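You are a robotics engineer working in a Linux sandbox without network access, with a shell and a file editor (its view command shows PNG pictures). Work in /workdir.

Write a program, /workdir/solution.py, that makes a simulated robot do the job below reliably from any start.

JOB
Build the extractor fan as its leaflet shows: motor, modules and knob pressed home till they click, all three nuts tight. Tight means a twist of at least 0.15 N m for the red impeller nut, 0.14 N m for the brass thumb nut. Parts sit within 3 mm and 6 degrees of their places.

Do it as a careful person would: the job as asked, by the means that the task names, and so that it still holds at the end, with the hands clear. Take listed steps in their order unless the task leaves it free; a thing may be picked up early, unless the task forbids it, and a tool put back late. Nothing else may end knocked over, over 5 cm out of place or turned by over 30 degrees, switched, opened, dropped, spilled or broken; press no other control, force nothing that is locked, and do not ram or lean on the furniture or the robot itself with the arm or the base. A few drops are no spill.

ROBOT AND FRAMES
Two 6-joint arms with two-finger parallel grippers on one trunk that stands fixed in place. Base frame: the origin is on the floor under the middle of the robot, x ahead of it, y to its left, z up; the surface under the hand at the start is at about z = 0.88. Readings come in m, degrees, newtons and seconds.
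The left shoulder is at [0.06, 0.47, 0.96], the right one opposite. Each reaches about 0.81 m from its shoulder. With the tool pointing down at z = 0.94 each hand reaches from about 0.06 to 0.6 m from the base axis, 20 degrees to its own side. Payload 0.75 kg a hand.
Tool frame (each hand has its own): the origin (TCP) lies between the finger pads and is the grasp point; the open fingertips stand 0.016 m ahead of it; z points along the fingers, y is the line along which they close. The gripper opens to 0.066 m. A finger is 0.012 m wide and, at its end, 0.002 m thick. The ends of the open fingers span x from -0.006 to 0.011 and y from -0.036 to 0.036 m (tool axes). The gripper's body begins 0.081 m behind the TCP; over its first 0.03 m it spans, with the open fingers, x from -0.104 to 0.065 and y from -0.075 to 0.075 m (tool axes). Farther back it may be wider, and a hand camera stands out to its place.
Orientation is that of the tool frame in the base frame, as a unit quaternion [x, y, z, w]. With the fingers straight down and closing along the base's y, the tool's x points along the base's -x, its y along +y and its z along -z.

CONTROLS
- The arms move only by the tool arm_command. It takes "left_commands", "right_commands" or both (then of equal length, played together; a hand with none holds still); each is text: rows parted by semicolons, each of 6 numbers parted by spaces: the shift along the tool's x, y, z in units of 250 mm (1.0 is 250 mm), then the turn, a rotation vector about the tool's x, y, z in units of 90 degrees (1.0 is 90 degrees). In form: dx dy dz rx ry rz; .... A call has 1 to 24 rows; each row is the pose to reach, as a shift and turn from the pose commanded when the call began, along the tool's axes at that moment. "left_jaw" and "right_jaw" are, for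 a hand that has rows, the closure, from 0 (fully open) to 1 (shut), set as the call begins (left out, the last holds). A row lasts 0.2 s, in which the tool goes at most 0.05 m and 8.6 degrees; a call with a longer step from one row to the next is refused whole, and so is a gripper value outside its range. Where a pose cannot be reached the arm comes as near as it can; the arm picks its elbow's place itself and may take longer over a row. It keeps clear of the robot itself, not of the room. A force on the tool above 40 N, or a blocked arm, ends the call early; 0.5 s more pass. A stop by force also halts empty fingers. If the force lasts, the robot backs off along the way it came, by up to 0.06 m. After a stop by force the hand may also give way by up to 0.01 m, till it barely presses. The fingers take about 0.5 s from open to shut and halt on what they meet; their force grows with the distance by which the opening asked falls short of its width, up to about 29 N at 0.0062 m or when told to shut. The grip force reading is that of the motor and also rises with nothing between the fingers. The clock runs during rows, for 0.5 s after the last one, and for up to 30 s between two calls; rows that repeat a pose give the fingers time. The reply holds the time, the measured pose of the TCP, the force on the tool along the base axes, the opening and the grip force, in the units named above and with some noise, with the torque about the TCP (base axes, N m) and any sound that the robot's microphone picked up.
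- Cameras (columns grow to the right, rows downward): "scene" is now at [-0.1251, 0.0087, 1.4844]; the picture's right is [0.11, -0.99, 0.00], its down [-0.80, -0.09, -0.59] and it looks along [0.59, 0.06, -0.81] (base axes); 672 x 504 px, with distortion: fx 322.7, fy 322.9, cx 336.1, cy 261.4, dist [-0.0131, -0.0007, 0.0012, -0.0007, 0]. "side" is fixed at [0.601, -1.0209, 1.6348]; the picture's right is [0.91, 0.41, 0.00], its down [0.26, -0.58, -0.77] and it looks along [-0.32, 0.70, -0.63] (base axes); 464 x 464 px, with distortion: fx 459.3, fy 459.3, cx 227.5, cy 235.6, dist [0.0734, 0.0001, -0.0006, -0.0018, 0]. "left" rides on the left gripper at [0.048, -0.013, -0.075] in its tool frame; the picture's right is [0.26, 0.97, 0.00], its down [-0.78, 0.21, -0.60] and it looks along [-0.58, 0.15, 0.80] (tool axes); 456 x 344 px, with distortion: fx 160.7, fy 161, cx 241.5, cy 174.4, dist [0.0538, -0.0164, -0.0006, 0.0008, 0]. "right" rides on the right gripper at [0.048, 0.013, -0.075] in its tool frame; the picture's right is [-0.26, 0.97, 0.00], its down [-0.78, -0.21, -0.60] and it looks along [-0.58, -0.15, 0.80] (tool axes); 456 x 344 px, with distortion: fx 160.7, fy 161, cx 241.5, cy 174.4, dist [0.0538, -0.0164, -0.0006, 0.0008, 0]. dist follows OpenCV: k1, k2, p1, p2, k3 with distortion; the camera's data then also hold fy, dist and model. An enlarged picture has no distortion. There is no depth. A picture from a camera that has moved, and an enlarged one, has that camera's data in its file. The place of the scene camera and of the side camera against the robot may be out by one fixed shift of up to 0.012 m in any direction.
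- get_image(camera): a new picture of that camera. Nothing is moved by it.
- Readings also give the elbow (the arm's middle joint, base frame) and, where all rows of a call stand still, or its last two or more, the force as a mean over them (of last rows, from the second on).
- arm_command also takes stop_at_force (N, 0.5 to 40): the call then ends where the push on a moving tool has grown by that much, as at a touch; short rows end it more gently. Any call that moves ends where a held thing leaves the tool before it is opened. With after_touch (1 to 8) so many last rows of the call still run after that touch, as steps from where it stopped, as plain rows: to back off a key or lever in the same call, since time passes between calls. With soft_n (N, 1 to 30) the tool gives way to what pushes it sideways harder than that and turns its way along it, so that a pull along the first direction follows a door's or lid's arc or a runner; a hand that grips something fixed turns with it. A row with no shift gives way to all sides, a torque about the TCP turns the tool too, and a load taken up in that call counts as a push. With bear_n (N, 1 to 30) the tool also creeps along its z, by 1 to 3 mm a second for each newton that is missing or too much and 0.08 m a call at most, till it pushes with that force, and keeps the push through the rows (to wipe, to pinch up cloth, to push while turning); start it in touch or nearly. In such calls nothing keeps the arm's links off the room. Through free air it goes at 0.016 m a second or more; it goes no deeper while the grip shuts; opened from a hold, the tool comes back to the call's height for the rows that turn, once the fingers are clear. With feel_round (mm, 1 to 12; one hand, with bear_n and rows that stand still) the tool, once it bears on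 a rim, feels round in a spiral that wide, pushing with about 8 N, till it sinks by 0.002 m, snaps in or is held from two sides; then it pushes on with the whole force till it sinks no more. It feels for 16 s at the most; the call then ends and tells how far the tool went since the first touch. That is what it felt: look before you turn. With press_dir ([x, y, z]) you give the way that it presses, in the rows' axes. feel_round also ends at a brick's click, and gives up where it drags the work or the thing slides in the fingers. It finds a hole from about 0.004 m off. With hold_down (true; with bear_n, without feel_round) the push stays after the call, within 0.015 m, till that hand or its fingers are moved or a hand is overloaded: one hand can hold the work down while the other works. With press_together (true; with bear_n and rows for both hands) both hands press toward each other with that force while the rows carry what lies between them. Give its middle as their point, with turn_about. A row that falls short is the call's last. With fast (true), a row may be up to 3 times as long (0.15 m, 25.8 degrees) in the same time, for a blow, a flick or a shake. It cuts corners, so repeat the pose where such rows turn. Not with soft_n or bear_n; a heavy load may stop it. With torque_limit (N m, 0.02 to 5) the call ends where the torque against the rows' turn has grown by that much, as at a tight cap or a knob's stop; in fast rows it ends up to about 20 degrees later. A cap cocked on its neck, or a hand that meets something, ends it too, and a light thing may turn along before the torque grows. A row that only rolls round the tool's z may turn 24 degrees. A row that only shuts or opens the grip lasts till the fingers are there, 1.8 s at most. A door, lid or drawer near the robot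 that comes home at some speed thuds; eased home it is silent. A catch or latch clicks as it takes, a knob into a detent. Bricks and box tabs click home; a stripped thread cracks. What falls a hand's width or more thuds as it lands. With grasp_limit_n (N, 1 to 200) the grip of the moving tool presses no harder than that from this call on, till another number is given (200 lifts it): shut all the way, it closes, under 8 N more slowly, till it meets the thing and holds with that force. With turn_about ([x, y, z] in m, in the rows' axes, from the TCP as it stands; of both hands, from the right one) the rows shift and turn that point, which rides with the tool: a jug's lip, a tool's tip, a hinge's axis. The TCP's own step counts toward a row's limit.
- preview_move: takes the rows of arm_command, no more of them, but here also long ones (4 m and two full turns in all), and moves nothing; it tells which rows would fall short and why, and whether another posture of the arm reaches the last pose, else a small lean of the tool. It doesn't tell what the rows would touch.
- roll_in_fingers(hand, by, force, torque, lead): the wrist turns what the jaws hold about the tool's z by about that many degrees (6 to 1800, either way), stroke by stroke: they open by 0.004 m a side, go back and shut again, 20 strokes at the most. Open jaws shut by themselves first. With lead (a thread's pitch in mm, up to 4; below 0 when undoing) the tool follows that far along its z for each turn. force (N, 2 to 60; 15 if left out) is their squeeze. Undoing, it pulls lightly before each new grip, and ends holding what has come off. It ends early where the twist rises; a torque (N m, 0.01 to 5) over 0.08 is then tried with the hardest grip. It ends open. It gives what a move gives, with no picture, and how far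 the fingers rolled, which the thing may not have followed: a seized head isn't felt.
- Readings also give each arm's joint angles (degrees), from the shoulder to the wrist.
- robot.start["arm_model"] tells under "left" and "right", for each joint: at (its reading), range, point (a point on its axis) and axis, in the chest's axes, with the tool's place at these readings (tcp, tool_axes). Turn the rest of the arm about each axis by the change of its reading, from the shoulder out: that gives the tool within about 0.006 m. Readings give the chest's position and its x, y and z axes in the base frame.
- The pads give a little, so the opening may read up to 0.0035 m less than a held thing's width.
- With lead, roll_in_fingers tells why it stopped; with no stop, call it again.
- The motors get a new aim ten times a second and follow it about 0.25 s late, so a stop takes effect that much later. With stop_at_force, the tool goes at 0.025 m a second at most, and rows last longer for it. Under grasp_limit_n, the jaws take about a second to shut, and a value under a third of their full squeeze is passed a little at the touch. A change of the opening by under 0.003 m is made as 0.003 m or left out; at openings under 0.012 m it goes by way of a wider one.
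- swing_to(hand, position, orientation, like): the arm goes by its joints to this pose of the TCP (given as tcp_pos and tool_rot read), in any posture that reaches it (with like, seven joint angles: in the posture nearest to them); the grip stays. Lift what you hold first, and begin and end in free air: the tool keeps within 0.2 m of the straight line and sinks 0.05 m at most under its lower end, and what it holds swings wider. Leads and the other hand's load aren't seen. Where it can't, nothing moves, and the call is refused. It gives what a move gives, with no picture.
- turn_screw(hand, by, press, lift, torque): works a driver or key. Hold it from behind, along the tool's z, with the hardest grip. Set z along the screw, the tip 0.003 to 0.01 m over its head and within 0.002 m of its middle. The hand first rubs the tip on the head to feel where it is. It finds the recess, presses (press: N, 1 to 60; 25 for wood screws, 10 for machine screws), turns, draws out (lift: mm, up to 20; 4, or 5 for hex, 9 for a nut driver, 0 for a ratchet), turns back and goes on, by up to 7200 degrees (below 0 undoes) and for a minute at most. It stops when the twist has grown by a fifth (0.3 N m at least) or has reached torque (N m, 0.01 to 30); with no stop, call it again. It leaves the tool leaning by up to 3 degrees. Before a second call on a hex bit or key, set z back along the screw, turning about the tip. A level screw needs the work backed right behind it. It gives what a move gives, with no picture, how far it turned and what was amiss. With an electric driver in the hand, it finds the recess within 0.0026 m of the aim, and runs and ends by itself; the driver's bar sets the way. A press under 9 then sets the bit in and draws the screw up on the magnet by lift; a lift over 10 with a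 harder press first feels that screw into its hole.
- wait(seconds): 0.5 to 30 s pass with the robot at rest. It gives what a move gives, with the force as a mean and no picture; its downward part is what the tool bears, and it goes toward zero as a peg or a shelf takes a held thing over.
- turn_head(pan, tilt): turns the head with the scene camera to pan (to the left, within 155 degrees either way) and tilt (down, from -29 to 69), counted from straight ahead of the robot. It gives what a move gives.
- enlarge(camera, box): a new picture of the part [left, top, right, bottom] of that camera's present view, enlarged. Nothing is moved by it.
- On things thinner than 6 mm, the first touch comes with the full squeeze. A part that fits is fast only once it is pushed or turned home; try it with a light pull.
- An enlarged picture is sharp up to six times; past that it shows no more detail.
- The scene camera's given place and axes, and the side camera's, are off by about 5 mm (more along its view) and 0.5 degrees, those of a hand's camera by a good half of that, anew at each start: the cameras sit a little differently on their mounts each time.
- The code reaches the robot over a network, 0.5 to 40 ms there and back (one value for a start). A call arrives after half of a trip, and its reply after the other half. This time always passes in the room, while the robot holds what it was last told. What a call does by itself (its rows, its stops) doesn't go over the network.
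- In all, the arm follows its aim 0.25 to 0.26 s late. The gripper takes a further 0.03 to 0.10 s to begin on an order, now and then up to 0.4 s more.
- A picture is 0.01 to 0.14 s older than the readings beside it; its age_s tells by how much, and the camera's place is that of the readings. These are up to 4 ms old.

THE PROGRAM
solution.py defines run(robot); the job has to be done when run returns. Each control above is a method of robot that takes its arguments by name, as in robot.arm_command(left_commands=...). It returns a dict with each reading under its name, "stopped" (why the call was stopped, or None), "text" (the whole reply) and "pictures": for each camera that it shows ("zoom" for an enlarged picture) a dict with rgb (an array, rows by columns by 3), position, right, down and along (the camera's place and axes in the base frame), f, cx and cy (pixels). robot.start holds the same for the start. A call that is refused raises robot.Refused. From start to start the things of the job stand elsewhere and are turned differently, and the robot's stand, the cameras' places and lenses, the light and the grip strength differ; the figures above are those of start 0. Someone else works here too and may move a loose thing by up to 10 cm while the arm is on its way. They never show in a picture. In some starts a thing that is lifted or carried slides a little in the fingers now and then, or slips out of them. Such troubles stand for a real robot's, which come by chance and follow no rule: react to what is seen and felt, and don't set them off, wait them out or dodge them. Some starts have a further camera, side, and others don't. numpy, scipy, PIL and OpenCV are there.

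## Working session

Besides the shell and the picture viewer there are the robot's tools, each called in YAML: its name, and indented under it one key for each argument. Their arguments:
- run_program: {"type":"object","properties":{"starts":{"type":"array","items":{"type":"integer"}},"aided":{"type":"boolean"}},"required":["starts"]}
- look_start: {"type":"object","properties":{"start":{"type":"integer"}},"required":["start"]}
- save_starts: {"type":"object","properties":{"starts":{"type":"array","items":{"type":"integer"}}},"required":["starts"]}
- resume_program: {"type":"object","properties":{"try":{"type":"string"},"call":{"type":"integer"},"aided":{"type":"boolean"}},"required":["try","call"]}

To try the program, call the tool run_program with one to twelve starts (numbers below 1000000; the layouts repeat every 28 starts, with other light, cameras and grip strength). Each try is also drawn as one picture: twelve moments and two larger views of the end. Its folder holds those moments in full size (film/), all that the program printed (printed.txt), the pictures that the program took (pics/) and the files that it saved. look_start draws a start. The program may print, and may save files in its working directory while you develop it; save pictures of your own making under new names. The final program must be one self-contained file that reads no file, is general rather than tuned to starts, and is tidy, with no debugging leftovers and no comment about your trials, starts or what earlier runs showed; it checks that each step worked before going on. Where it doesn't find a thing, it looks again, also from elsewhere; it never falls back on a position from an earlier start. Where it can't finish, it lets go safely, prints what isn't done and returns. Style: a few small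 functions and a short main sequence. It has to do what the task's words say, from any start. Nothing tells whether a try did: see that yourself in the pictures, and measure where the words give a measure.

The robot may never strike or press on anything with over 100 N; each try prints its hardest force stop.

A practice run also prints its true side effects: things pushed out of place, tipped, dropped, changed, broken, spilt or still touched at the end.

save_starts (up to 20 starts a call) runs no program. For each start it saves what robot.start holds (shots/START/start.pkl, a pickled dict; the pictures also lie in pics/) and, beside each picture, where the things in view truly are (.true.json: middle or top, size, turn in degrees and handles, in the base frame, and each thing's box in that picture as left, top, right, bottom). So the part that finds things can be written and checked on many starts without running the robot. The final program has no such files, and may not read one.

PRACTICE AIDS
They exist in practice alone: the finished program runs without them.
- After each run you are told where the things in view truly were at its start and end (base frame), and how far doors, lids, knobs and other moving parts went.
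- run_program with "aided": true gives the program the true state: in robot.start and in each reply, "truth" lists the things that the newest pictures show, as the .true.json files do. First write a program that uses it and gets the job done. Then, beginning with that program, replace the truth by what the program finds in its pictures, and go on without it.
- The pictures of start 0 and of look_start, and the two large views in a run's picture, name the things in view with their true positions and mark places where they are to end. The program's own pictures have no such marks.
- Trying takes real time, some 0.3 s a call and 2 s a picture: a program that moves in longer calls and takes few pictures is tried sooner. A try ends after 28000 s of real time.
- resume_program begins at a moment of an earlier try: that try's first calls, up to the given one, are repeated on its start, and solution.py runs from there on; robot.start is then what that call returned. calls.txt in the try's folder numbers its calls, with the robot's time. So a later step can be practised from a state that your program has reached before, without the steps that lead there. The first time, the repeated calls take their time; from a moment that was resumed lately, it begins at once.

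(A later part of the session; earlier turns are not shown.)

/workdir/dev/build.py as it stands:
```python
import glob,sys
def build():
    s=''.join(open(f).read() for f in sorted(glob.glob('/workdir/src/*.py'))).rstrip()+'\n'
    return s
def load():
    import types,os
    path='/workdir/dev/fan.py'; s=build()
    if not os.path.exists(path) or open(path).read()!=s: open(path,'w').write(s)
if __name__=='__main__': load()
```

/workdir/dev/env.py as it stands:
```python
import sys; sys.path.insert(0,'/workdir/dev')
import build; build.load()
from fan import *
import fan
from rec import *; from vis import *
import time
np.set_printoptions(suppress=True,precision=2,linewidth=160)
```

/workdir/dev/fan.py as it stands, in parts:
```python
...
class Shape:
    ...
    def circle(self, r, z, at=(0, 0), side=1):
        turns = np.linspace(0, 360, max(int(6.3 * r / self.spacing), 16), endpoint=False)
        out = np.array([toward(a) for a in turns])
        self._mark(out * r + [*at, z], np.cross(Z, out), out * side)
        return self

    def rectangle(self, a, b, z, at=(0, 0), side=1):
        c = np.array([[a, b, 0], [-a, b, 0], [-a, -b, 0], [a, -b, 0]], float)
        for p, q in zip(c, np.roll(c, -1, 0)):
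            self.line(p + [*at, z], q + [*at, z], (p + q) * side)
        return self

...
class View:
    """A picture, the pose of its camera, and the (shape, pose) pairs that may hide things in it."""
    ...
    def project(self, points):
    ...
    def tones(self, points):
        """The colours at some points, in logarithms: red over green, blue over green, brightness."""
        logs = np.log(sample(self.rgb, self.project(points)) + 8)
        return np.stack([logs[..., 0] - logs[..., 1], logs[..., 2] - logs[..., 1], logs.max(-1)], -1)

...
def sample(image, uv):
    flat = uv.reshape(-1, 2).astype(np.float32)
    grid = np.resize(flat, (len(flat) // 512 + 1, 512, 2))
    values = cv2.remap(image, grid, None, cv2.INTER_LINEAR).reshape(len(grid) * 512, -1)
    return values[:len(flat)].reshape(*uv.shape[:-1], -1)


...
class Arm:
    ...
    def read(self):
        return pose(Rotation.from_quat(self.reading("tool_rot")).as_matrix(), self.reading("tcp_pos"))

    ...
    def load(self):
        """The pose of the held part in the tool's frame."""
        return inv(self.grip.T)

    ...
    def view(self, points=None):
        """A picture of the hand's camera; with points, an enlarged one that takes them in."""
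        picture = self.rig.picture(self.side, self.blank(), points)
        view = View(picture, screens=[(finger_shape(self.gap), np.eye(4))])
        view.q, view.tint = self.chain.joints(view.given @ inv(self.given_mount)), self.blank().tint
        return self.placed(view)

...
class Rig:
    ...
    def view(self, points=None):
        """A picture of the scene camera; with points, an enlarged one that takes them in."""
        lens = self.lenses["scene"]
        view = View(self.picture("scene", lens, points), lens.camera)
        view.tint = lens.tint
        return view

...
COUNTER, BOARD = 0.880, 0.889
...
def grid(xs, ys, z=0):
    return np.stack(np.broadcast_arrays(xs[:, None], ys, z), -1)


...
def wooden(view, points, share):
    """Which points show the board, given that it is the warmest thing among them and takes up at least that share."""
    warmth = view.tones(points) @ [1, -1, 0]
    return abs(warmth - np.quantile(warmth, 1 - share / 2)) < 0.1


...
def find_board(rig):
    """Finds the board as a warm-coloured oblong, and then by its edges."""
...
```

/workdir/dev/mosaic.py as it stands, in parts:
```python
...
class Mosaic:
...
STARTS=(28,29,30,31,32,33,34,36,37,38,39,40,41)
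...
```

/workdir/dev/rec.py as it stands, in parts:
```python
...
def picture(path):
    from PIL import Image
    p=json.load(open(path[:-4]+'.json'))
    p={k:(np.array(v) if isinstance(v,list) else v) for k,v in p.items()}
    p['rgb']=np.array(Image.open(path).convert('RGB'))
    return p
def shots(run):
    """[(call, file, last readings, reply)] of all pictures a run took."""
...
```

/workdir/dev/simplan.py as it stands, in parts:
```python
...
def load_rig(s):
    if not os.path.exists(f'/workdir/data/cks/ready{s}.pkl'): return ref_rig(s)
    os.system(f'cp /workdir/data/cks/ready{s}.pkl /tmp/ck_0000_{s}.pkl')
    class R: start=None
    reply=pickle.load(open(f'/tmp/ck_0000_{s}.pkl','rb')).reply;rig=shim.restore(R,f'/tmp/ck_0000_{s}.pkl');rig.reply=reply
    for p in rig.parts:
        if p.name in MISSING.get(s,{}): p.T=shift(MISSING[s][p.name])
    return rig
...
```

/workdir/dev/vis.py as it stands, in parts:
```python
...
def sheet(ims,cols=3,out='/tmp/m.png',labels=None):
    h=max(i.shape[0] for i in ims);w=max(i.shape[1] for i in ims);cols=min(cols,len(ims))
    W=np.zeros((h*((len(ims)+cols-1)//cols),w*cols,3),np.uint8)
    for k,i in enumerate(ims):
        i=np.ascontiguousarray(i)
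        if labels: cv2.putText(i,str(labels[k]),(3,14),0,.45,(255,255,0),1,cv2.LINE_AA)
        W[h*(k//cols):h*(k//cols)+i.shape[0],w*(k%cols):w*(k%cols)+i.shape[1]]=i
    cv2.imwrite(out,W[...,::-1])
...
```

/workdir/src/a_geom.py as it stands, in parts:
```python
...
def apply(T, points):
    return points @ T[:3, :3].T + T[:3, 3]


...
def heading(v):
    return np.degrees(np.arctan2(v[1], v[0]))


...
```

View /tmp/m.png

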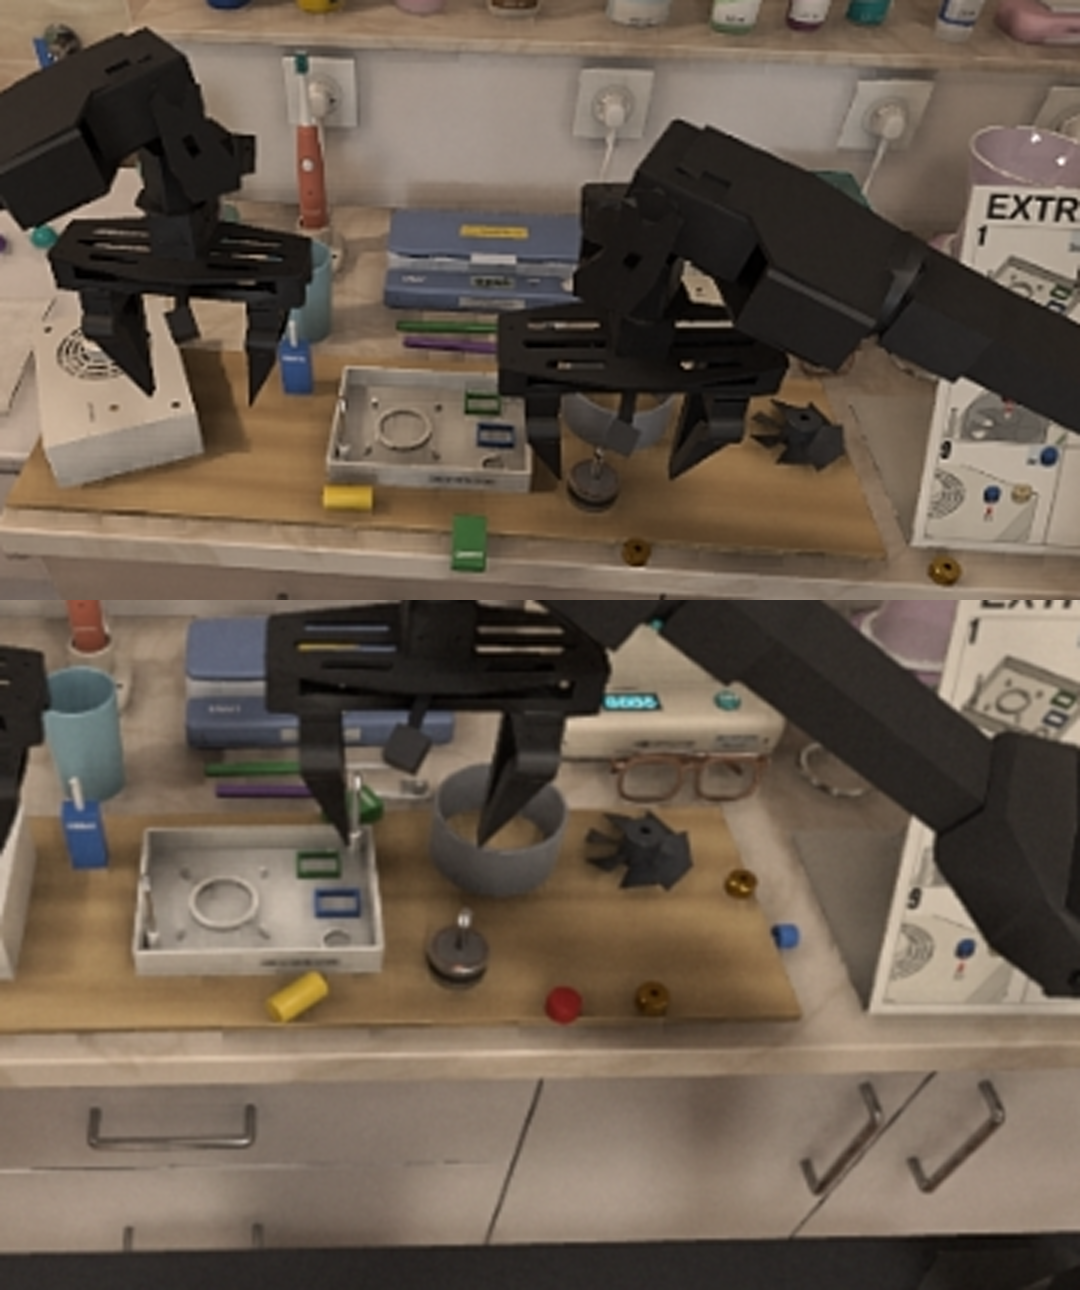

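```bash
cd /workdir && python3 - <<'E'
import json,glob,numpy as np
for s in sorted(glob.glob('shots/*'),key=lambda p:int(p.split('/')[1])):
    fs=glob.glob(s+'/pics/*scene.true.json')
    if not fs: continue
    t=json.load(open(fs[0]));t=t if isinstance(t,list) else t.get('things',t)
    b=[x for x in t if x['name']=='fan parts board'];l=[x for x in t if 'leaflet' in x['name'] or 'instruct' in x['name']]
    if s.endswith('/0'): print([x['name'] for x in t])
    if b and l: print(s,[(x['name'],np.round(np.array(x['centre'])-[*b[0]['centre'][:2],0],3).tolist(),x.get('size'),x.get('yaw'),x.get('tilt')) for x in l],b[0]['yaw'])
E
cat dev/mosaic.py | head -60
```

```text
['fan housing', 'grey duct ring', 'black impeller', 'fan cover', 'fan motor', 'red impeller nut', 'blue timer module', 'green humidity module', 'yellow capacitor', 'brass thumb nut', 'brass thumb nut', 'blue timer knob', 'fan parts board', 'tooth mug', 'toothbrush', 'toothbrush']
"Offline scene camera made of the 6x tiles of run 022."
exec(open('/workdir/dev/top.py').read().split("if __name__")[0])
import rec
class Mosaic:
    class Refused(Exception): pass
    def __init__(s,start):
        d=pickle.load(open(f'/workdir/data/mosaic{start}.pkl','rb'));s.n=0
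        s.start,s.full,s.truth,s.tiles,s.mid=(d[k] for k in('start','full','truth','tiles','mid'));s.first=s.start['pictures']['scene']
        s.start['truth']=s.truth;s.start.update({k:v for k,v in d['last'].items() if k not in('pictures','truth')})
    def get_image(s,camera): s.n+=1;return {'text':'','pictures':{'scene':s.full}}
    def enlarge(s,camera,box):
        s.n+=1;H,W=s.tiles[0]['rgb'].shape[:2];k=W/(box[2]-box[0]);F=s.full
        p=dict(s.tiles[0]);p.update(f=F['f']*k,cx=(F['cx']-box[0])*k,cy=(F['cy']-box[1])*k);p.pop('fy',0)
        out=np.zeros((H,W,3),np.float32)
        for t in [F,*s.tiles]:
            a=t['f']/p['f'];src=t['rgb'].astype(np.float32)
            if a>1.2: src=cv2.GaussianBlur(src,(0,0),.45*np.sqrt(a*a-1))
            M=np.array([[a,0,t['cx']-a*p['cx']],[0,a,t['cy']-a*p['cy']]])
            w=cv2.warpAffine(src,M,(W,H),flags=cv2.INTER_LINEAR|cv2.WARP_INVERSE_MAP,borderMode=cv2.BORDER_REPLICATE)
            m=cv2.warpAffine(np.ones(src.shape[:2],np.float32),M,(W,H),flags=cv2.INTER_NEAREST|cv2.WARP_INVERSE_MAP)>.5
            out[m]=w[m]
        if k<5: out+=np.random.default_rng(s.n).normal(0,2,out.shape)
        p['rgb']=out.clip(0,255).astype(np.uint8);return {'text':'','pictures':{'zoom':p}}
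STARTS=(28,29,30,31,32,33,34,36,37,38,39,40,41)
def ref_rig(s):
    r=Mosaic(s);rig=Rig(r);d=pickle.load(open(f'/workdir/data/ref{s}.pkl','rb'));rig.board=d['board'];rig.lenses['scene'].camera=d['camera']
    for p,T in zip((rig.housing,*rig.parts),d['poses']): p.T=T
    return rig
```

```bash
cd /workdir && cat > dev/leaf.py <<'E'
exec(open('/workdir/dev/simplan.py').read().split("out=[]")[0])
import rec
ims=[];lab=[]
for s in (28,29,30,31,33,36,39,41,14,15,16,17,18,19,20):
    rig=load_rig(s)
    if s>20: v=rig.view()
    else:
        sh=[(n,f) for n,f,*_ in rec.shots(f'/workdir/runs/045_start{s}') if 'scene' in f]
        v=View(rec.picture(sh[-1][1]),rig.lenses['scene'].camera)
    P=grid(np.arange(0.3,-0.17,-.0015),np.arange(-0.3,-0.62,-.0015),-0.009)
    im=np.clip(sample(v.rgb,v.project(apply(rig.board,P.reshape(-1,3)))).reshape(*P.shape[:2],3)*1.3,0,255).astype(np.uint8).copy()
    for x0,x1,y0,y1,top in LEAFLET+TOPS[1:]:
        f=lambda x,y:(int((-0.3-y)/.0015),int((0.3-x)/.0015))
        cv2.rectangle(im,f(x0,y0),f(x1,y1),(255,0,0),1)
    ims.append(im);lab.append(s)
sheet(ims,5,labels=lab)
E
python3 dev/leaf.py
```

```text
(no output)
```

View /tmp/m.png

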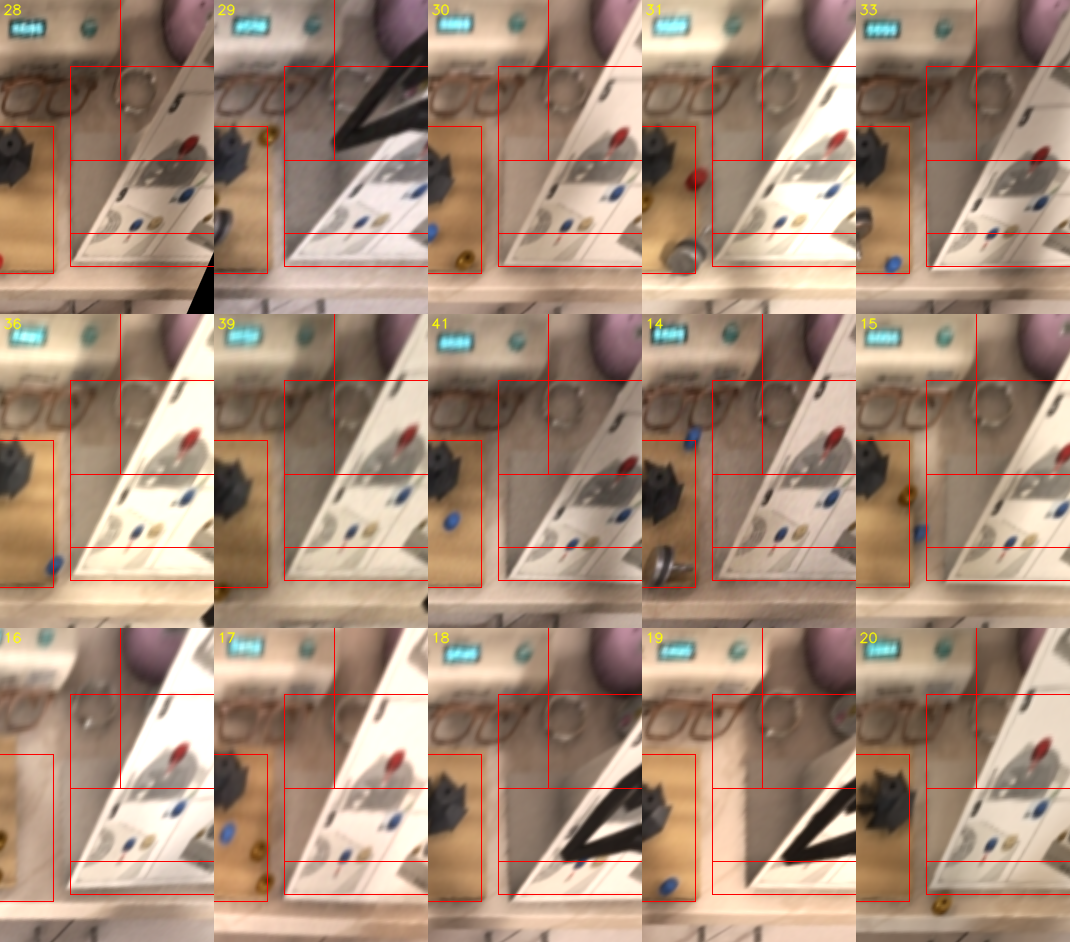

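```bash
cd /workdir && head -30 runs/045_start16/log.txt | cut -c1-200; ls runs/045_start16/pics | grep scene | head -20; cat runs/045_start16/printed.txt | head; grep -n turn_head runs/045_start*/calls.txt | head
```

```text
   rec housing 0.59
#7 5 locate True housing [492  70 934] up [0. 0. 1.] v0.0
   housing None 0.71 n=1406 [ 3.4 -7.5  0.2] mm [-0.   0.   0.2] deg
   housing left 0.60 n=1144 [-9.5  2.6  0.4] mm [ 0.  -0.1  0. ] deg
   housing left 0.56 n=1352 [-0.4 -0.2  0.2] mm [-0.  -0.1 -0.1] deg
   housing left 0.55 n=1343 [0.6 0.  0. ] mm [-0.  -0.1 -0. ] deg
   housing left 0.63 n=1443 [0.3 0.5 0.6] mm [-0.  -0.1 -0.1] deg
   housing right 0.62 n=1477 [ 5.6 -5.6  0.5] mm [ 0.1  0.1 -0.8] deg
   housing right 0.62 n=1420 [ 1.7 -2.  -0.8] mm [-0.  -0.1 -0.2] deg
   housing right 0.62 n=1422 [ 0.7 -1.  -0.5] mm [-0.  -0.1 -0.1] deg
   housing right 0.57 n=1409 [1.5 1.2 0.4] mm [ 0.1 -0.  -0.2] deg
   housing None 0.72 n=1406 [ 0.  -0.1  0.1] mm [-0.  0.  0.] deg
   rec cover 0.59
#36 35 locate True cover [454 388 922] up [0.01 0.   1.  ] v0.0
   rec duct ring 0.57
#37 35 locate True duct ring [ 524 -106  912] up [-0.  0.  1.] v0.0
   rec impeller 0.43
#38 35 locate True impeller [ 527 -235  903] up [-0.01  0.01  1.  ] v0.0
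   rec timer module 0.54
#39 35 locate True timer module [539 204 930] up [-0.01 -0.01  1.  ] v0.0
   rec motor 0.49
#40 35 locate True motor [378 -73 910] up [-0.9   0.44 -0.  ] v0.0
   rec humidity module 0.54
#41 35 locate True humidity module [358 202 899] up [ 0.06 -1.    0.07] v1.9
   rec capacitor 0.58
#42 35 locate True capacitor [447 184 900] up [-0.99 -0.17 -0.01] v0.3
   rec red nut 0.59
#43 35 locate True red nut [ 355 -141  901] up [-0.6   0.01  0.8 ] v1.0
   rec brass nut 0.64
#44 35 locate True brass nut [ 369 -281  895] up [0.   0.01 1.  ] v0.0
000_scene.json
000_scene.png
004_scene.json
004_scene.png
036_scene.json
036_scene.png
there is no way to bring the duct ring home
Not done: duct ring, motor, impeller, red nut, humidity module, capacitor, timer module, cover, brass nut, brass nut, knob
```

```bash
cd /workdir && cat src/d_view.py src/b_shape.py
```

```text
# ---------------------------------------------------------------- pictures and fitting

class View:
    """A picture, the pose of its camera, and the (shape, pose) pairs that may hide things in it."""

    def __init__(self, picture, camera=None, screens=()):
        axes = np.column_stack([picture["right"], picture["down"], picture["along"]])
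        self.given = pose(Rotation.from_matrix(axes).as_matrix(), picture["position"])
        self.camera = self.given if camera is None else camera
        self.screens = list(screens)
        self.f = np.array([picture["f"], picture.get("fy", picture["f"])])
        self.centre = np.array([picture["cx"], picture["cy"]]) - 0.25
        self.dist = np.asarray(picture.get("dist", np.zeros(5)), float)
        self.rgb = cv2.GaussianBlur(picture["rgb"].astype(np.float32), (0, 0), 0.7)
        self.size = np.array(self.rgb.shape[1::-1])
        self.dx = cv2.Scharr(self.rgb, -1, 1, 0) / 32
        self.dy = cv2.Scharr(self.rgb, -1, 0, 1) / 32
        self.grain = max(float(np.median(norm(self.dx, axis=2))), 0.5)
        self.tint = None
        self._fields = {}

    @property
    def eye(self):
        return self.camera[:3, 3]

    def project(self, points):
        q = (points - self.eye) @ self.camera[:3, :3]
        xy = q[..., :2] / np.maximum(q[..., 2:], 0.005)
        if self.dist.any():
            k1, k2, p1, p2, _ = self.dist
            x, y = xy[..., 0], xy[..., 1]
            r2 = np.minimum(x * x + y * y, 4.0)
            xy = xy * (1 + k1 * r2 + k2 * r2 * r2)[..., None] + np.stack(
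                [2 * p1 * x * y + p2 * (r2 + 2 * x * x), p1 * (r2 + 2 * y * y) + 2 * p2 * x * y], -1)
        return xy * self.f + self.centre

    def rays(self, pixels):
        matrix = np.array([[self.f[0], 0, self.centre[0]], [0, self.f[1], self.centre[1]], [0, 0, 1]])
        xy = cv2.undistortPoints(np.reshape(pixels, (-1, 1, 2)).astype(float), matrix, self.dist)[:, 0]
        return np.column_stack([xy, np.ones(len(xy))]) @ self.camera[:3, :3].T

    def ground(self, pixels, z):
        """Where the rays through these pixels meet the level plane at height z."""
        d = self.rays(pixels)
        return self.eye + d * (z - self.eye[2]) / np.minimum(d[:, 2:], -1e-3)

    def scale(self, point):
        """Pixels a metre at that point."""
        return self.f[0] / max((point - self.eye) @ self.camera[:3, 2], 0.02)

    def shows(self, points, others=(), grow=-0.05 * MM):
        uv = self.project(points)
        seen = ((uv > 3) & (uv < self.size - 4)).all(1)
        seen &= (points - self.eye) @ self.camera[:3, 2] > 0.01
        for shape, T, by in [(s, T, 1.5 * MM) for s, T in self.screens] + [(s, T, grow) for s, T in others]:
            if seen.any():
                back = inv(T)
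                seen[seen] = ~shape.cuts(apply(back, points[seen]), apply(back, self.eye), by)
        return seen

    def outline(self, shape, T, others=()):
        """The visible edge points of a shape and their directions, in the shape's frame."""
        rows = shape.edges_from(apply(inv(T), self.eye))
        rows = rows[self.shows(apply(T, rows[:, :3] + 0.15 * MM * rows[:, 6:]), [(shape, T), *others])]
        return rows[:, :3], rows[:, 3:6]

    def trace(self, points, along, T):
        """Pixels and normals of edge points."""
        uv = self.project(apply(T, points))
        tangent = unit(self.project(apply(T, points + 0.1 * MM * along)) - uv)
        return uv, tangent[:, ::-1] * [-1, 1]

    def tones(self, points):
        """The colours at some points, in logarithms: red over green, blue over green, brightness."""
        logs = np.log(sample(self.rgb, self.project(points)) + 8)
        return np.stack([logs[..., 0] - logs[..., 1], logs[..., 2] - logs[..., 1], logs.max(-1)], -1)

    def likeness(self, points, colour):
        """From 0 to 1, how well the colour at each point goes with that one."""
        return np.exp(-0.5 * (((self.tones(points) - self.tint - colour[0]) / colour[1]) ** 2).sum(-1))

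    def field(self, blur):
        """The direction of the edges at each pixel, as cosine and sine of the doubled angle."""
        if blur not in self._fields:
            xx, yy, xy = ((a * b).sum(2) for a, b in ((self.dx, self.dx), (self.dy, self.dy), (self.dx, self.dy)))
            power = xx + yy
            level = power + cv2.GaussianBlur(power, (0, 0), 2.0) + (2.5 * self.grain) ** 2
            field = 1.5 * np.dstack([xx - yy, 2 * xy]) / level[..., None]
            self._fields[blur] = cv2.GaussianBlur(field, (0, 0), blur) * np.sqrt(1 + blur * blur / 2)
        return self._fields[blur]

    def agreement(self, uv, normals, blur):
        """How well the picture's edges at these pixels run the way that the normals say."""
        field = sample(self.field(blur), uv)
        nx, ny = normals[..., 0], normals[..., 1]
        return field[..., 0] * (nx * nx - ny * ny) + field[..., 1] * 2 * nx * ny

    def nearest_edges(self, uv, normals, reach):
        """For each edge point, the distance along its normal to an edge in the picture, and a weight."""
        steps = np.arange(-np.ceil(reach) - 1, np.ceil(reach) + 1.1, 0.5)
        line = uv[:, None] + steps[:, None] * normals[:, None]
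        side = normals[:, None, ::-1] * [-1, 1]
        dx, dy = (sum(sample(g, line + k * side) for k in (-1.2, 0, 1.2)) / 3 for g in (self.dx, self.dy))
        nx, ny = normals[:, None, :1], normals[:, None, 1:]
        across, along = norm(dx * nx + dy * ny, axis=2), norm(dx * ny - dy * nx, axis=2)
        left, mid, right = across[:, :-2], across[:, 1:-1], across[:, 2:]
        strength = mid ** 2 / (mid ** 2 + (2.5 * self.grain) ** 2 + (0.3 * across.max(1, keepdims=True)) ** 2)
        strength *= (mid > left) & (mid >= right) & (along[:, 1:-1] < 0.6 * mid)
        best = (strength * np.exp(-(steps[1:-1] / reach) ** 2)).argmax(1)
        a, b, c, weight = (v[np.arange(len(uv)), best] for v in (left, mid, right, strength))
        return steps[1:-1][best] + np.clip(0.25 * (a - c) / np.minimum(a - 2 * b + c, -1e-6), -0.5, 0.5), weight


def sample(image, uv):
    flat = uv.reshape(-1, 2).astype(np.float32)
    grid = np.resize(flat, (len(flat) // 512 + 1, 512, 2))
    values = cv2.remap(image, grid, None, cv2.INTER_LINEAR).reshape(len(grid) * 512, -1)
    return values[:len(flat)].reshape(*uv.shape[:-1], -1)


def leeway(turn, move, axes=None):
    """The spread of a pose: degrees about and millimetres along three axes."""
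    axes = np.eye(3) if axes is None else axes[:3, :3]
    spread = np.zeros((6, 6))
    spread[:3, :3], spread[3:, 3:] = axes * turn, axes * move * MM
    return spread


def nudged(T, pivot, twist):
    return shift(twist[3:]) @ turn_about(pivot, twist[:3]) @ T


class Search:
    """Coarse matching: the outline moves over the picture as far as the spread of its pose allows."""

    def __init__(self, view, shape, T, spread, pivot, others=()):
        points, along = view.outline(shape, T, others)
        pick = np.linspace(0, len(points) - 1, min(len(points), 240)).astype(int)
        points, along = points[pick], along[pick]
        self.view = view
        self.uv, self.normals = view.trace(points, along, T)
        _, sizes, self.basis = np.linalg.svd(spread / np.repeat([[1], [MM]], 3, 0), full_matrices=False)
        self.basis = self.basis[sizes > 1e-6]
        moved = [view.project(apply(nudged(T, pivot, 0.1 * spread @ z), points)) for z in self.basis]
        self.flow = ((np.array(moved) - self.uv) * 10).astype(np.float32)

    def scores(self, z, blur):
        uv = self.uv.astype(np.float32) + np.tensordot(z.astype(np.float32), self.flow, 1)
        return self.view.agreement(uv, self.normals, blur).mean(-1) - 0.004 * (z * z).sum(-1)

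    def shifts(self, keep):
        """The best shifts of the whole outline, and the width of the grid that they lie on."""
        common = self.flow.mean(1)
        cover = common.T @ common + 0.25 * np.eye(2)
        step = max(round(np.sqrt(cover.diagonal().max()) / 5), 1)
        du, dv = (np.arange(-n, n + 1) * step for n in np.ceil(3 * np.sqrt(cover.diagonal()) / step))
        z = np.stack(np.meshgrid(du, dv), -1) @ inv(cover) @ common.T
        score = self.scores(z, 0.6 * step + 0.4)
        peaks = score == ndimage.maximum_filter(score, 3)
        return z[peaks][np.argsort(-score[peaks])[:keep]], step

    def candidates(self, keep):
        if len(self.uv) < 8:
            return []
        z, step = self.shifts(8)
        across = (self.flow * self.normals).sum(2) / np.sqrt(len(self.uv))
        ways, sizes, _ = np.linalg.svd(across, full_matrices=False)
        random = np.random.default_rng(0)
        for jitter in np.geomspace(2 * step + 2, 1.0, 6):
            steps = random.normal(size=(900, len(sizes))) * np.minimum(jitter / 2 / (sizes + 1e-6), 0.8)
            z = np.vstack([z, z[np.arange(900) % len(z)] + steps * random.random((900, 1)) * 1.6 @ ways.T])
            z = z[np.argsort(-self.scores(z, round(0.3 * jitter + 0.6, 1)))[:150]]
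            apart = norm((z[:, None] - z) @ ways * sizes, axis=2) > max(0.4 * jitter, 1.2)
            z = z[(apart | np.triu(np.ones_like(apart))).all(1)][:16]
        return z[:keep] @ self.basis


class Fit:
    """The pose near T at which a shape's edges match those of the views best."""

    def __init__(self, views, shape, T, spread, pivot=None, others=(), start=None, reach=3.0):
        pivot = apply(T, shape.corners.mean(0)) if pivot is None else pivot
        z = np.zeros(spread.shape[1]) if start is None else start.copy()
        self.score, self.count, self.information = 0.0, 0, np.eye(len(z))
        finest = max(view.f[0] for view in views)
        for r in (reach, 0.7 * reach, 0.4 * reach + 1, 0.2 * reach + 1.4, 0.1 * reach + 1.2):
            self.T = nudged(T, pivot, spread @ z)
            terms = [self._terms(view, shape, spread, pivot + (spread @ z)[3:], others, max(r * view.f[0] / finest, 1.5))
                     for view in views]
            J, gap, weight = (np.concatenate(t) for t in zip(*terms))
            if len(gap) < 8:
                return
            step = np.zeros(len(z))
            for width in (r, r / 2, r / 3):
                w = weight / (1 + ((gap - J @ step) / width) ** 2) ** 2 / max(r / 2, 1) ** 2
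                self.information = J.T @ (J * w[:, None]) + np.eye(len(z))
                step = np.linalg.solve(self.information, J.T @ (w * gap) - z)
            z += step
        self.T, self.z, self.count = nudged(T, pivot, spread @ z), z, len(gap)
        self.score = float((weight * np.exp(-((gap - J @ step) / 1.2) ** 2)).mean())

    def _terms(self, view, shape, spread, pivot, others, reach):
        points, along = view.outline(shape, self.T, others)
        if not len(points):
            return np.zeros((0, spread.shape[1])), np.zeros(0), np.zeros(0)
        uv, normals = view.trace(points, along, self.T)
        world = apply(self.T, points)
        slope = np.stack([((view.project(world + 1e-5 * e) - uv) * normals).sum(1) * 1e5 for e in (X, Y, Z)], 1)
        J = np.hstack([np.radians(np.cross(world - pivot, slope)), slope]) @ spread
        return (J, *view.nearest_edges(uv, normals, reach))


def register(views, shape, T, spread, pivot=None, others=(), keep=2):
    """Like Fit, but from farther off. The first view is searched, and any closer ones refine what it gives."""
    pivot = apply(T, shape.corners.mean(0)) if pivot is None else pivot
    starts = [*Search(views[0], shape, T, spread, pivot, others).candidates(keep)] or [None]
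    best = max((Fit(views[:1], shape, T, spread, pivot, others, z) for z in starts), key=lambda fit: fit.score)
    return Fit(views, shape, T, spread, pivot, others, best.z, 8) if views[1:] and best.count else best


# ---------------------------------------------------------------- shapes

class Shape:
    """A part in its own frame: solid pieces, and points along the edges that show in pictures.

    It is described in millimetres and kept in metres."""

    FACES = ((0, 1, 2, 3), (4, 5, 6, 7), (0, 1, 5, 4), (1, 2, 6, 5), (2, 3, 7, 6), (3, 0, 4, 7))

    def __init__(self, spacing=2.0):
        self.spacing = spacing
        self.edges = np.zeros((0, 9))  # point, direction along the edge, direction away from the solid
        self.rods = []
        self.tubes = np.zeros((0, 6))
        self.blocks = np.zeros((0, 6, 4))
        self.corners = np.zeros((0, 3))
        self.hulls = []

    def _mark(self, points, along, away):
        rows = np.hstack(np.broadcast_arrays(points * MM, unit(along), unit(away)))
        self.edges = np.vstack([self.edges, rows])

    def line(self, a, b, away):
        a, b = np.asarray(a, float), np.asarray(b, float)
        n = max(int(norm(b - a) / self.spacing), 1)
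        self._mark(a + np.outer((np.arange(n) + 0.5) / n, b - a), b - a, np.asarray(away, float))
        return self

    def circle(self, r, z, at=(0, 0), side=1):
        turns = np.linspace(0, 360, max(int(6.3 * r / self.spacing), 16), endpoint=False)
        out = np.array([toward(a) for a in turns])
        self._mark(out * r + [*at, z], np.cross(Z, out), out * side)
        return self

    def rectangle(self, a, b, z, at=(0, 0), side=1):
        c = np.array([[a, b, 0], [-a, b, 0], [-a, -b, 0], [a, -b, 0]], float)
        for p, q in zip(c, np.roll(c, -1, 0)):
            self.line(p + [*at, z], q + [*at, z], (p + q) * side)
        return self

    def tube(self, r, z0, z1, at=(0, 0), hole=0, rims=(0, 1), sides=True):
        self.tubes = np.vstack([self.tubes, np.array([*at, z0, z1, r, hole]) * MM])
        ring = np.array([toward(a) for a in range(0, 360, 20)]) * r + [*at, 0]
        self.corners = np.vstack([self.corners, (ring + z0 * Z) * MM, (ring + z1 * Z) * MM])
        if sides:
            self.rods.append(np.array([*at, z0, z1, r]) * MM)
        for z in np.array([z0, z1])[list(rims)]:
            self.circle(r, z, at)
            if hole:
                self.circle(hole, z, at, -1)
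        return self

    def block(self, corners, edges=()):
        """A convex piece between two quadrangles; edges are pairs of its corners."""
        c = np.asarray(corners, float)
        planes = []
        for i, j, k, _ in self.FACES:
            n = unit(np.cross(c[j] - c[i], c[k] - c[i]))
            n = n if n @ (c[i] - c.mean(0)) > 0 else -n
            planes.append([*n, (c @ n).max() * MM])
        self.blocks = np.concatenate([self.blocks, [planes]])
        self.corners = np.vstack([self.corners, c * MM])
        self.hulls.append(c * MM)
        for i, j in edges:
            away, along = (c[i] + c[j]) / 2 - c.mean(0), unit(c[j] - c[i])
            self.line(c[i], c[j], away - along * (away @ along))
        return self

    def slab(self, a, b, z0, z1, at=(0, 0)):
        signs = ((1, 1), (-1, 1), (-1, -1), (1, -1))
        return self.block([[at[0] + i * a, at[1] + j * b, z] for z in (z0, z1) for i, j in signs])

    def box(self, a, b, z0, z1, at=(0, 0), wall=0, inner_foot=True):
        if wall:
            for s in (-1, 1):
                self.slab(wall / 2, b, z0, z1, (at[0] + s * (a - wall / 2), at[1]))
                self.slab(a, wall / 2, z0, z1, (at[0], at[1] + s * (b - wall / 2)))
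            for z in (z1, z0)[:1 + inner_foot]:
                self.rectangle(a - wall, b - wall, z, at, -1)
        else:
            self.slab(a, b, z0, z1, at)
        self.rectangle(a, b, z0, at).rectangle(a, b, z1, at)
        for i in (-1, 1):
            for j in (-1, 1):
                x, y = at[0] + i * a, at[1] + j * b
                self.line((x, y, z0), (x, y, z1), (i, j, 0))
        return self

    def bevelled(self, a, b, height, bevel):
        """A box that stands on the origin, with its edges bevelled."""
        for k, normal in enumerate((X, Y, Z)):
            half = np.array([a, b, height / 2]) - bevel * (1 - normal)
            self.slab(*half[:2], height / 2 - half[2], height / 2 + half[2])
            u, v = np.delete(np.diag(half), k, 0)
            for side in (normal, -normal):
                face = side * half + height / 2 * Z + [u + v, v - u, -u - v, u - v]
                for p, q in zip(face, np.roll(face, -1, 0)):
                    self.line(p, q, side + unit(p + q - 2 * face.mean(0)) / 2)
        return self

    def skin(self, spacing):
        """Points all over the surface, that many millimetres apart."""
        def steps(length):
            return np.linspace(0, 1, int(length / MM / spacing) + 2)

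        patches = []
        for a, b, c, d in (hull[list(face)] for hull in self.hulls for face in self.FACES):
            u, v = steps(max(norm(b - a), norm(c - d)))[:, None, None], steps(max(norm(d - a), norm(c - b)))[:, None]
            patches.append(((a + u * (b - a)) * (1 - v) + (d + u * (c - d)) * v).reshape(-1, 3))
        for x, y, z0, z1, r, hole in self.tubes:
            rings = [(r, z0 + (z1 - z0) * t) for t in steps(z1 - z0)]
            rings += [(hole + (r - hole) * t, z) for t in steps(r - hole) for z in (z0, z1)]
            for radius, z in rings:
                t = 2 * np.pi * steps(2 * np.pi * radius)
                patches.append(np.column_stack([x + radius * np.cos(t), y + radius * np.sin(t), z + 0 * t]))
        points = np.vstack(patches)
        return points[np.unique(np.round(points / (0.5 * spacing * MM)), axis=0, return_index=True)[1]]

    def edges_from(self, eye):
        """The fixed edges and the outlines of the round pieces, as seen from eye."""
        rows = [self.edges]
        for x, y, z0, z1, r in self.rods:
            d = eye - [x, y, eye[2]]
            if norm(d) > 1.5 * r:
                n = max(int((z1 - z0) / MM / self.spacing), 2)
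                heights = z0 + (np.arange(n) + 0.5) / n * (z1 - z0)
                for s in (-1, 1):
                    out = toward(heading(d) + s * np.degrees(np.arccos(r / norm(d))))
                    points = out * r + [x, y, 0] + np.outer(heights, Z)
                    rows.append(np.hstack(np.broadcast_arrays(points, Z, out)))
        return np.vstack(rows)

    def cuts(self, a, b, grow=-0.05 * MM):
        """Which of the segments from a to b pass through the shape, grown by that much."""
        d = b - a + 1e-9
        hit = np.zeros(len(d), bool)
        if len(self.blocks):
            normals, offsets = self.blocks[..., :3].reshape(-1, 3), self.blocks[..., 3].ravel()
            rate = (d @ normals.T).reshape(len(d), -1, 6)
            t = (offsets + grow - a @ normals.T).reshape(len(d), -1, 6) / rate
            enter = np.where(rate < 0, t, 0).max(2).clip(min=0)
            leave = np.where(rate > 0, t, 1).min(2).clip(max=1)
            hit |= (enter < leave).any(1)
        if len(self.tubes):
            x, y, z0, z1, r, hole = self.tubes.T
            ta, tb = (z0 - grow - a[:, 2:]) / d[:, 2:], (z1 + grow - a[:, 2:]) / d[:, 2:]
            enter, leave = np.minimum(ta, tb).clip(min=0), np.maximum(ta, tb).clip(max=1)
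            px, py, dx, dy = a[:, :1] - x, a[:, 1:2] - y, d[:, :1], d[:, 1:2]
            nearest = np.clip(-(px * dx + py * dy) / (dx * dx + dy * dy), enter, leave)
            near, first, last = (np.hypot(px + t * dx, py + t * dy) for t in (nearest, enter, leave))
            hit |= ((enter < leave) & (near < r + grow) & (np.maximum(first, last) > hole - grow)).any(1)
        return hit
```

```bash
cd /workdir && cat > dev/brd.py <<'E'
exec(open('/workdir/dev/simplan.py').read().split("out=[]")[0])
import rec
ims=[]
for s in (16,):
    rig=load_rig(s);print(rig.board[:3,3],heading(rig.board[:3,0]))
    for n,f,*_ in rec.shots(f'/workdir/runs/045_start{s}'):
        if 'scene' not in f: continue
        v=View(rec.picture(f),rig.lenses['scene'].camera)
        im=cv2.resize(v.src['rgb'],None,fx=2,fy=2)
        for u in v.project(apply(rig.board,BOARD_SHAPE.edges[:,:3])): cv2.circle(im,tuple(int(x) for x in (u+.5)*2),0,(255,0,0),-1)
        ims.append(im[300:760,200:1300])
sheet(ims,1)
E
python3 dev/brd.py
```

```text
[0.46 0.   0.89] -0.8633205107918568
```

View /tmp/m.png

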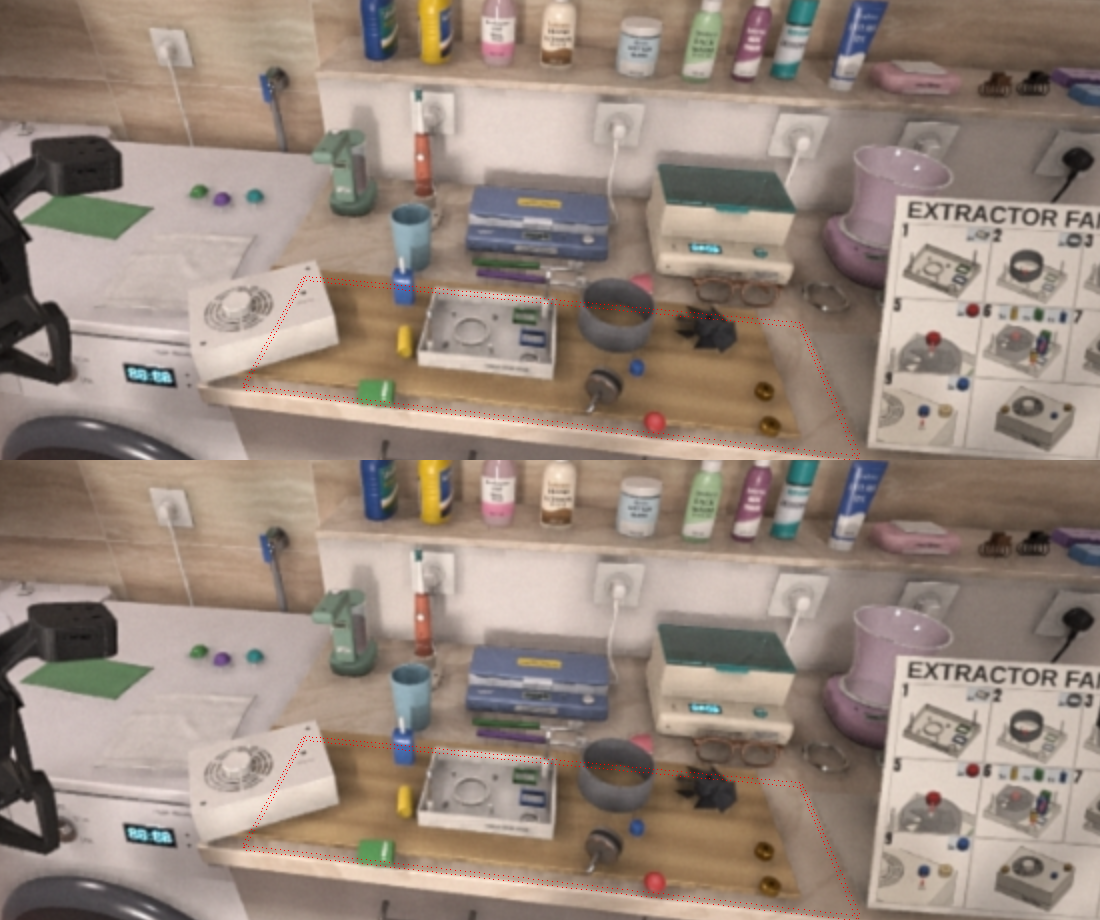

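save_starts:
  starts: [14,15,16,17,18,19,20,69]

```text
shots/14: start.pkl, pics/000_scene.true.json, pics/000_right.true.json, pics/000_left.true.json, pics/000_side.true.json
shots/15: start.pkl, pics/000_scene.true.json, pics/000_right.true.json, pics/000_left.true.json, pics/000_side.true.json
shots/16: start.pkl, pics/000_scene.true.json, pics/000_right.true.json, pics/000_left.true.json, pics/000_side.true.json
shots/17: start.pkl, pics/000_scene.true.json, pics/000_right.true.json, pics/000_left.true.json, pics/000_side.true.json
shots/18: start.pkl, pics/000_scene.true.json, pics/000_right.true.json, pics/000_left.true.json, pics/000_side.true.json
shots/19: start.pkl, pics/000_scene.true.json, pics/000_right.true.json, pics/000_left.true.json, pics/000_side.true.json
shots/20: start.pkl, pics/000_scene.true.json, pics/000_right.true.json, pics/000_left.true.json, pics/000_side.true.json
shots/69: start.pkl, pics/000_scene.true.json, pics/000_right.true.json, pics/000_left.true.json, pics/000_side.true.json
```

```bash
cd /workdir && cat > dev/mkboards.py <<'E'
"collects parked scene pictures with the true board centre -> data/boards.pkl"
exec(open('/workdir/dev/mosaic.py').read())
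import rec,json,glob
B=pickle.load(open('/workdir/data/boards.pkl','rb')) if os.path.exists('/workdir/data/boards.pkl') else {}
def bt(t): return [x for x in t if x['name']=='fan parts board'][0]
for s in STARTS:
    m=Mosaic(s);B[s]=(m.full,bt(m.truth))
for d in sorted(glob.glob('/workdir/runs/0[3-9][0-9]_start*')):
    s=int(d.split('start')[1]);fs=sorted(glob.glob(d+'/pics/00[3-6]_scene.png'))
    tf=[f for f in (f'/workdir/shots/{s}/pics/000_scene.true.json',f'/workdir/shots/{s%28}/pics/000_scene.true.json') if os.path.exists(f)]
    if not fs or not tf or s in B: continue
    t=json.load(open(tf[0]));t=t if isinstance(t,list) else t.get('things',t)
    B[s]=(rec.picture(fs[0]),bt(t))
pickle.dump(B,open('/workdir/data/boards.pkl','wb'));print(sorted(B))
E
python3 dev/mkboards.py
cat > dev/t_board.py <<'E'
exec(open('/workdir/dev/env.py').read())
B=pickle.load(open('/workdir/data/boards.pkl','rb'))
class R:
    def view(s): return View(s.p)
    def call(s,*a,**k): pass
    def picture(s,*a): return s.p
reg=fan.register;last=[]
def register(v,sh,T,*a,**k):
    f=reg(v,sh,T,*a,**k);last.append((T,f));return f
fan.register=register
for s,(p,t) in sorted(B.items()):
    r=R();r.p=p;r.lenses={'scene':View(p)};r.others=lambda:[];last.clear();t0=time.time()
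    try: fan.find_board(r);e=((r.board[:2,3]-t['centre'][:2])*1e3).round(),round(heading(r.board[:3,0]),1)
    except Trouble as x: e=x
    print(s,np.round(t['centre'][:2],3),t['yaw'],'guess',((last[0][0][:2,3]-t['centre'][:2])*1e3).round(),round(heading(last[0][0][:3,0])),'fit',e,'%.2f'%max(f.score for _,f in last),'%.1fs'%(time.time()-t0))
E
python3 dev/t_board.py
```

```text
[0, 1, 2, 3, 4, 5, 6, 7, 8, 9, 10, 11, 12, 13, 14, 15, 16, 17, 18, 19, 20, 28, 29, 30, 31, 32, 33, 34, 36, 37, 38, 39, 40, 41, 69]
0 [0.33 0.01] -90.0 guess [ 3. -5.] 0 fit (array([ 4., -9.]), np.float64(-0.1)) 0.52 0.2s
1 [ 0.33 -0.19] -90.0 guess [-7.  0.] 0 fit (array([-3.,  7.]), np.float64(-0.5)) 0.62 0.2s
2 [0.43 0.01] -90.0 guess [ 3. -5.] 0 fit (array([ 4., -9.]), np.float64(0.3)) 0.52 0.2s
3 [ 0.38 -0.04] -90.0 guess [3. 5.] 0 fit (array([  5., -19.]), np.float64(-0.2)) 0.61 0.2s
4 [ 0.48 -0.09] -90.0 guess [-7. 25.] 0 fit (array([-2., 22.]), np.float64(-0.0)) 0.54 0.2s
5 [0.33 0.01] -90.0 guess [ -2. -10.] 0 fit (array([ -2., -12.]), np.float64(0.1)) 0.56 0.2s
6 [ 0.43 -0.04] -90.0 guess [-7.  0.] 0 fit (array([-5.,  1.]), np.float64(0.5)) 0.63 0.2s
7 [0.33 0.01] -90.0 guess [-7.  5.] 0 fit (array([-2.,  1.]), np.float64(-0.7)) 0.59 0.2s
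8 [ 0.48 -0.04] -90.0 guess [-2.  0.] 0 fit (array([  2., -11.]), np.float64(0.3)) 0.51 0.2s
9 [ 0.43 -0.09] -90.0 guess [ -7. -10.] 0 fit (array([-26.,   3.]), np.float64(-0.0)) 0.54 0.2s
10 [0.33 0.01] -90.0 guess [-17.  10.] 0 fit (array([-10.,  16.]), np.float64(-0.8)) 0.55 0.2s
11 [ 0.48 -0.04] -90.0 guess [-2. -5.] 0 fit (array([ 3., -4.]), np.float64(0.2)) 0.49 0.2s
12 [0.33 0.01] -90.0 guess [ -2. -10.] 0 fit (array([  1., -10.]), np.float64(-0.0)) 0.62 0.2s
13 [0.33 0.01] -90.0 guess [-7.  0.] 0 fit (array([-7., -2.]), np.float64(-0.1)) 0.60 0.2s
14 [0.48 0.01] -90.0 guess [13. -5.] 0 fit (array([18., -7.]), np.float64(-0.0)) 0.53 0.2s
15 [0.43 0.01] -90.0 guess [  3. -15.] 0 fit (array([  5., -16.]), np.float64(-0.2)) 0.54 0.2s
16 [0.48 0.06] -90.0 guess [  8. -50.] 0 fit (array([-11., -66.]), np.float64(-0.1)) 0.33 0.2s
17 [0.48 0.06] -90.0 guess [3. 0.] 0 fit (array([-7., -7.]), np.float64(-1.9)) 0.38 0.2s
18 [ 0.38 -0.14] -90.0 guess [3. 0.] 0 fit (array([ 7., 10.]), np.float64(0.1)) 0.50 0.2s
19 [ 0.38 -0.14] -90.0 guess [ -5. -11.] 0 fit (array([ 1., -3.]), np.float64(-0.3)) 0.60 0.2s
20 [0.48 0.01] -90.0 guess [ 8. 10.] 0 fit (array([11.,  6.]), np.float64(-0.4)) 0.54 0.2s
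28 [0.33 0.01] -90.0 guess [ 3. -5.] 0 fit (array([5., 0.]), np.float64(-0.1)) 0.62 0.2s
29 [ 0.33 -0.19] -90.0 guess [-12.   0.] 0 fit (array([-6.,  4.]), np.float64(0.1)) 0.56 0.2s
30 [0.43 0.01] -90.0 guess [-12.   0.] 0 fit (array([-7., -3.]), np.float64(0.1)) 0.59 0.2s
31 [ 0.38 -0.04] -90.0 guess [ -2. -15.] 0 fit (array([ -1., -18.]), np.float64(0.3)) 0.63 0.2s
32 [ 0.48 -0.09] -90.0 guess [-22. -15.] 0 fit (array([-14.,  -7.]), np.float64(-0.2)) 0.53 0.2s
33 [0.33 0.01] -90.0 guess [-2.  0.] 0 fit (array([ 4., 13.]), np.float64(-0.0)) 0.50 0.2s
34 [ 0.43 -0.04] -90.0 guess [ 3. 15.] 0 fit (array([ 5., 17.]), np.float64(-0.4)) 0.64 0.2s
36 [ 0.48 -0.04] -90.0 guess [-12.  10.] 0 fit (array([-9.,  7.]), np.float64(-0.2)) 0.56 0.2s
37 [ 0.43 -0.09] -90.0 guess [-22.  -5.] 0 fit (array([-12.,  13.]), np.float64(-0.5)) 0.56 0.2s
38 [0.33 0.01] -90.0 guess [ -2. -10.] 0 fit (array([  0., -11.]), np.float64(0.1)) 0.61 0.2s
39 [ 0.48 -0.04] -90.0 guess [-7.  0.] 0 fit (array([ 0., -1.]), np.float64(-0.5)) 0.51 0.2s
40 [0.33 0.01] -90.0 guess [-7.  0.] 0 fit (array([-5.,  7.]), np.float64(0.6)) 0.59 0.2s
41 [0.33 0.01] -90.0 guess [-12.  -5.] 0 fit (array([-7., -0.]), np.float64(-0.1)) 0.54 0.2s
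69 [0.33 0.01] -90.0 guess [-7. -5.] 0 fit (array([-7., -9.]), np.float64(0.0)) 0.59 0.2s
```

```bash
cd /workdir && cat > /tmp/bm.py <<'E'
exec(open('/workdir/dev/env.py').read())
B=pickle.load(open('/workdir/data/boards.pkl','rb'))
ims=[]
for s in (16,17,9,4,33):
    v=View(B[s][0]);P=grid(np.arange(0.72,0.1,-.004),np.arange(0.65,-0.75,-.004),BOARD)
    t=v.tones(P);g=lambda a,lo,hi:np.dstack([np.clip((a-lo)/(hi-lo)*255,0,255).astype(np.uint8)]*3)
    w=t@[1,-1,0];y=-t[...,1];print(s,np.quantile(w,.95),np.quantile(y,.95))
    ims+=[np.clip(sample(v.rgb,v.project(P))*1.3,0,255).astype(np.uint8),g(wooden(v,P,.1),0,1),g(y-np.quantile(y,.95),-.25,.05)]
sheet(ims,3)
E
python3 /tmp/bm.py
```

```text
16 0.5184245586395263 0.30165675
17 0.6390965700149536 0.35097417
9 0.5552227735519408 0.3195556
4 0.5234496116638182 0.3182137
33 0.5749075889587402 0.3332742
```

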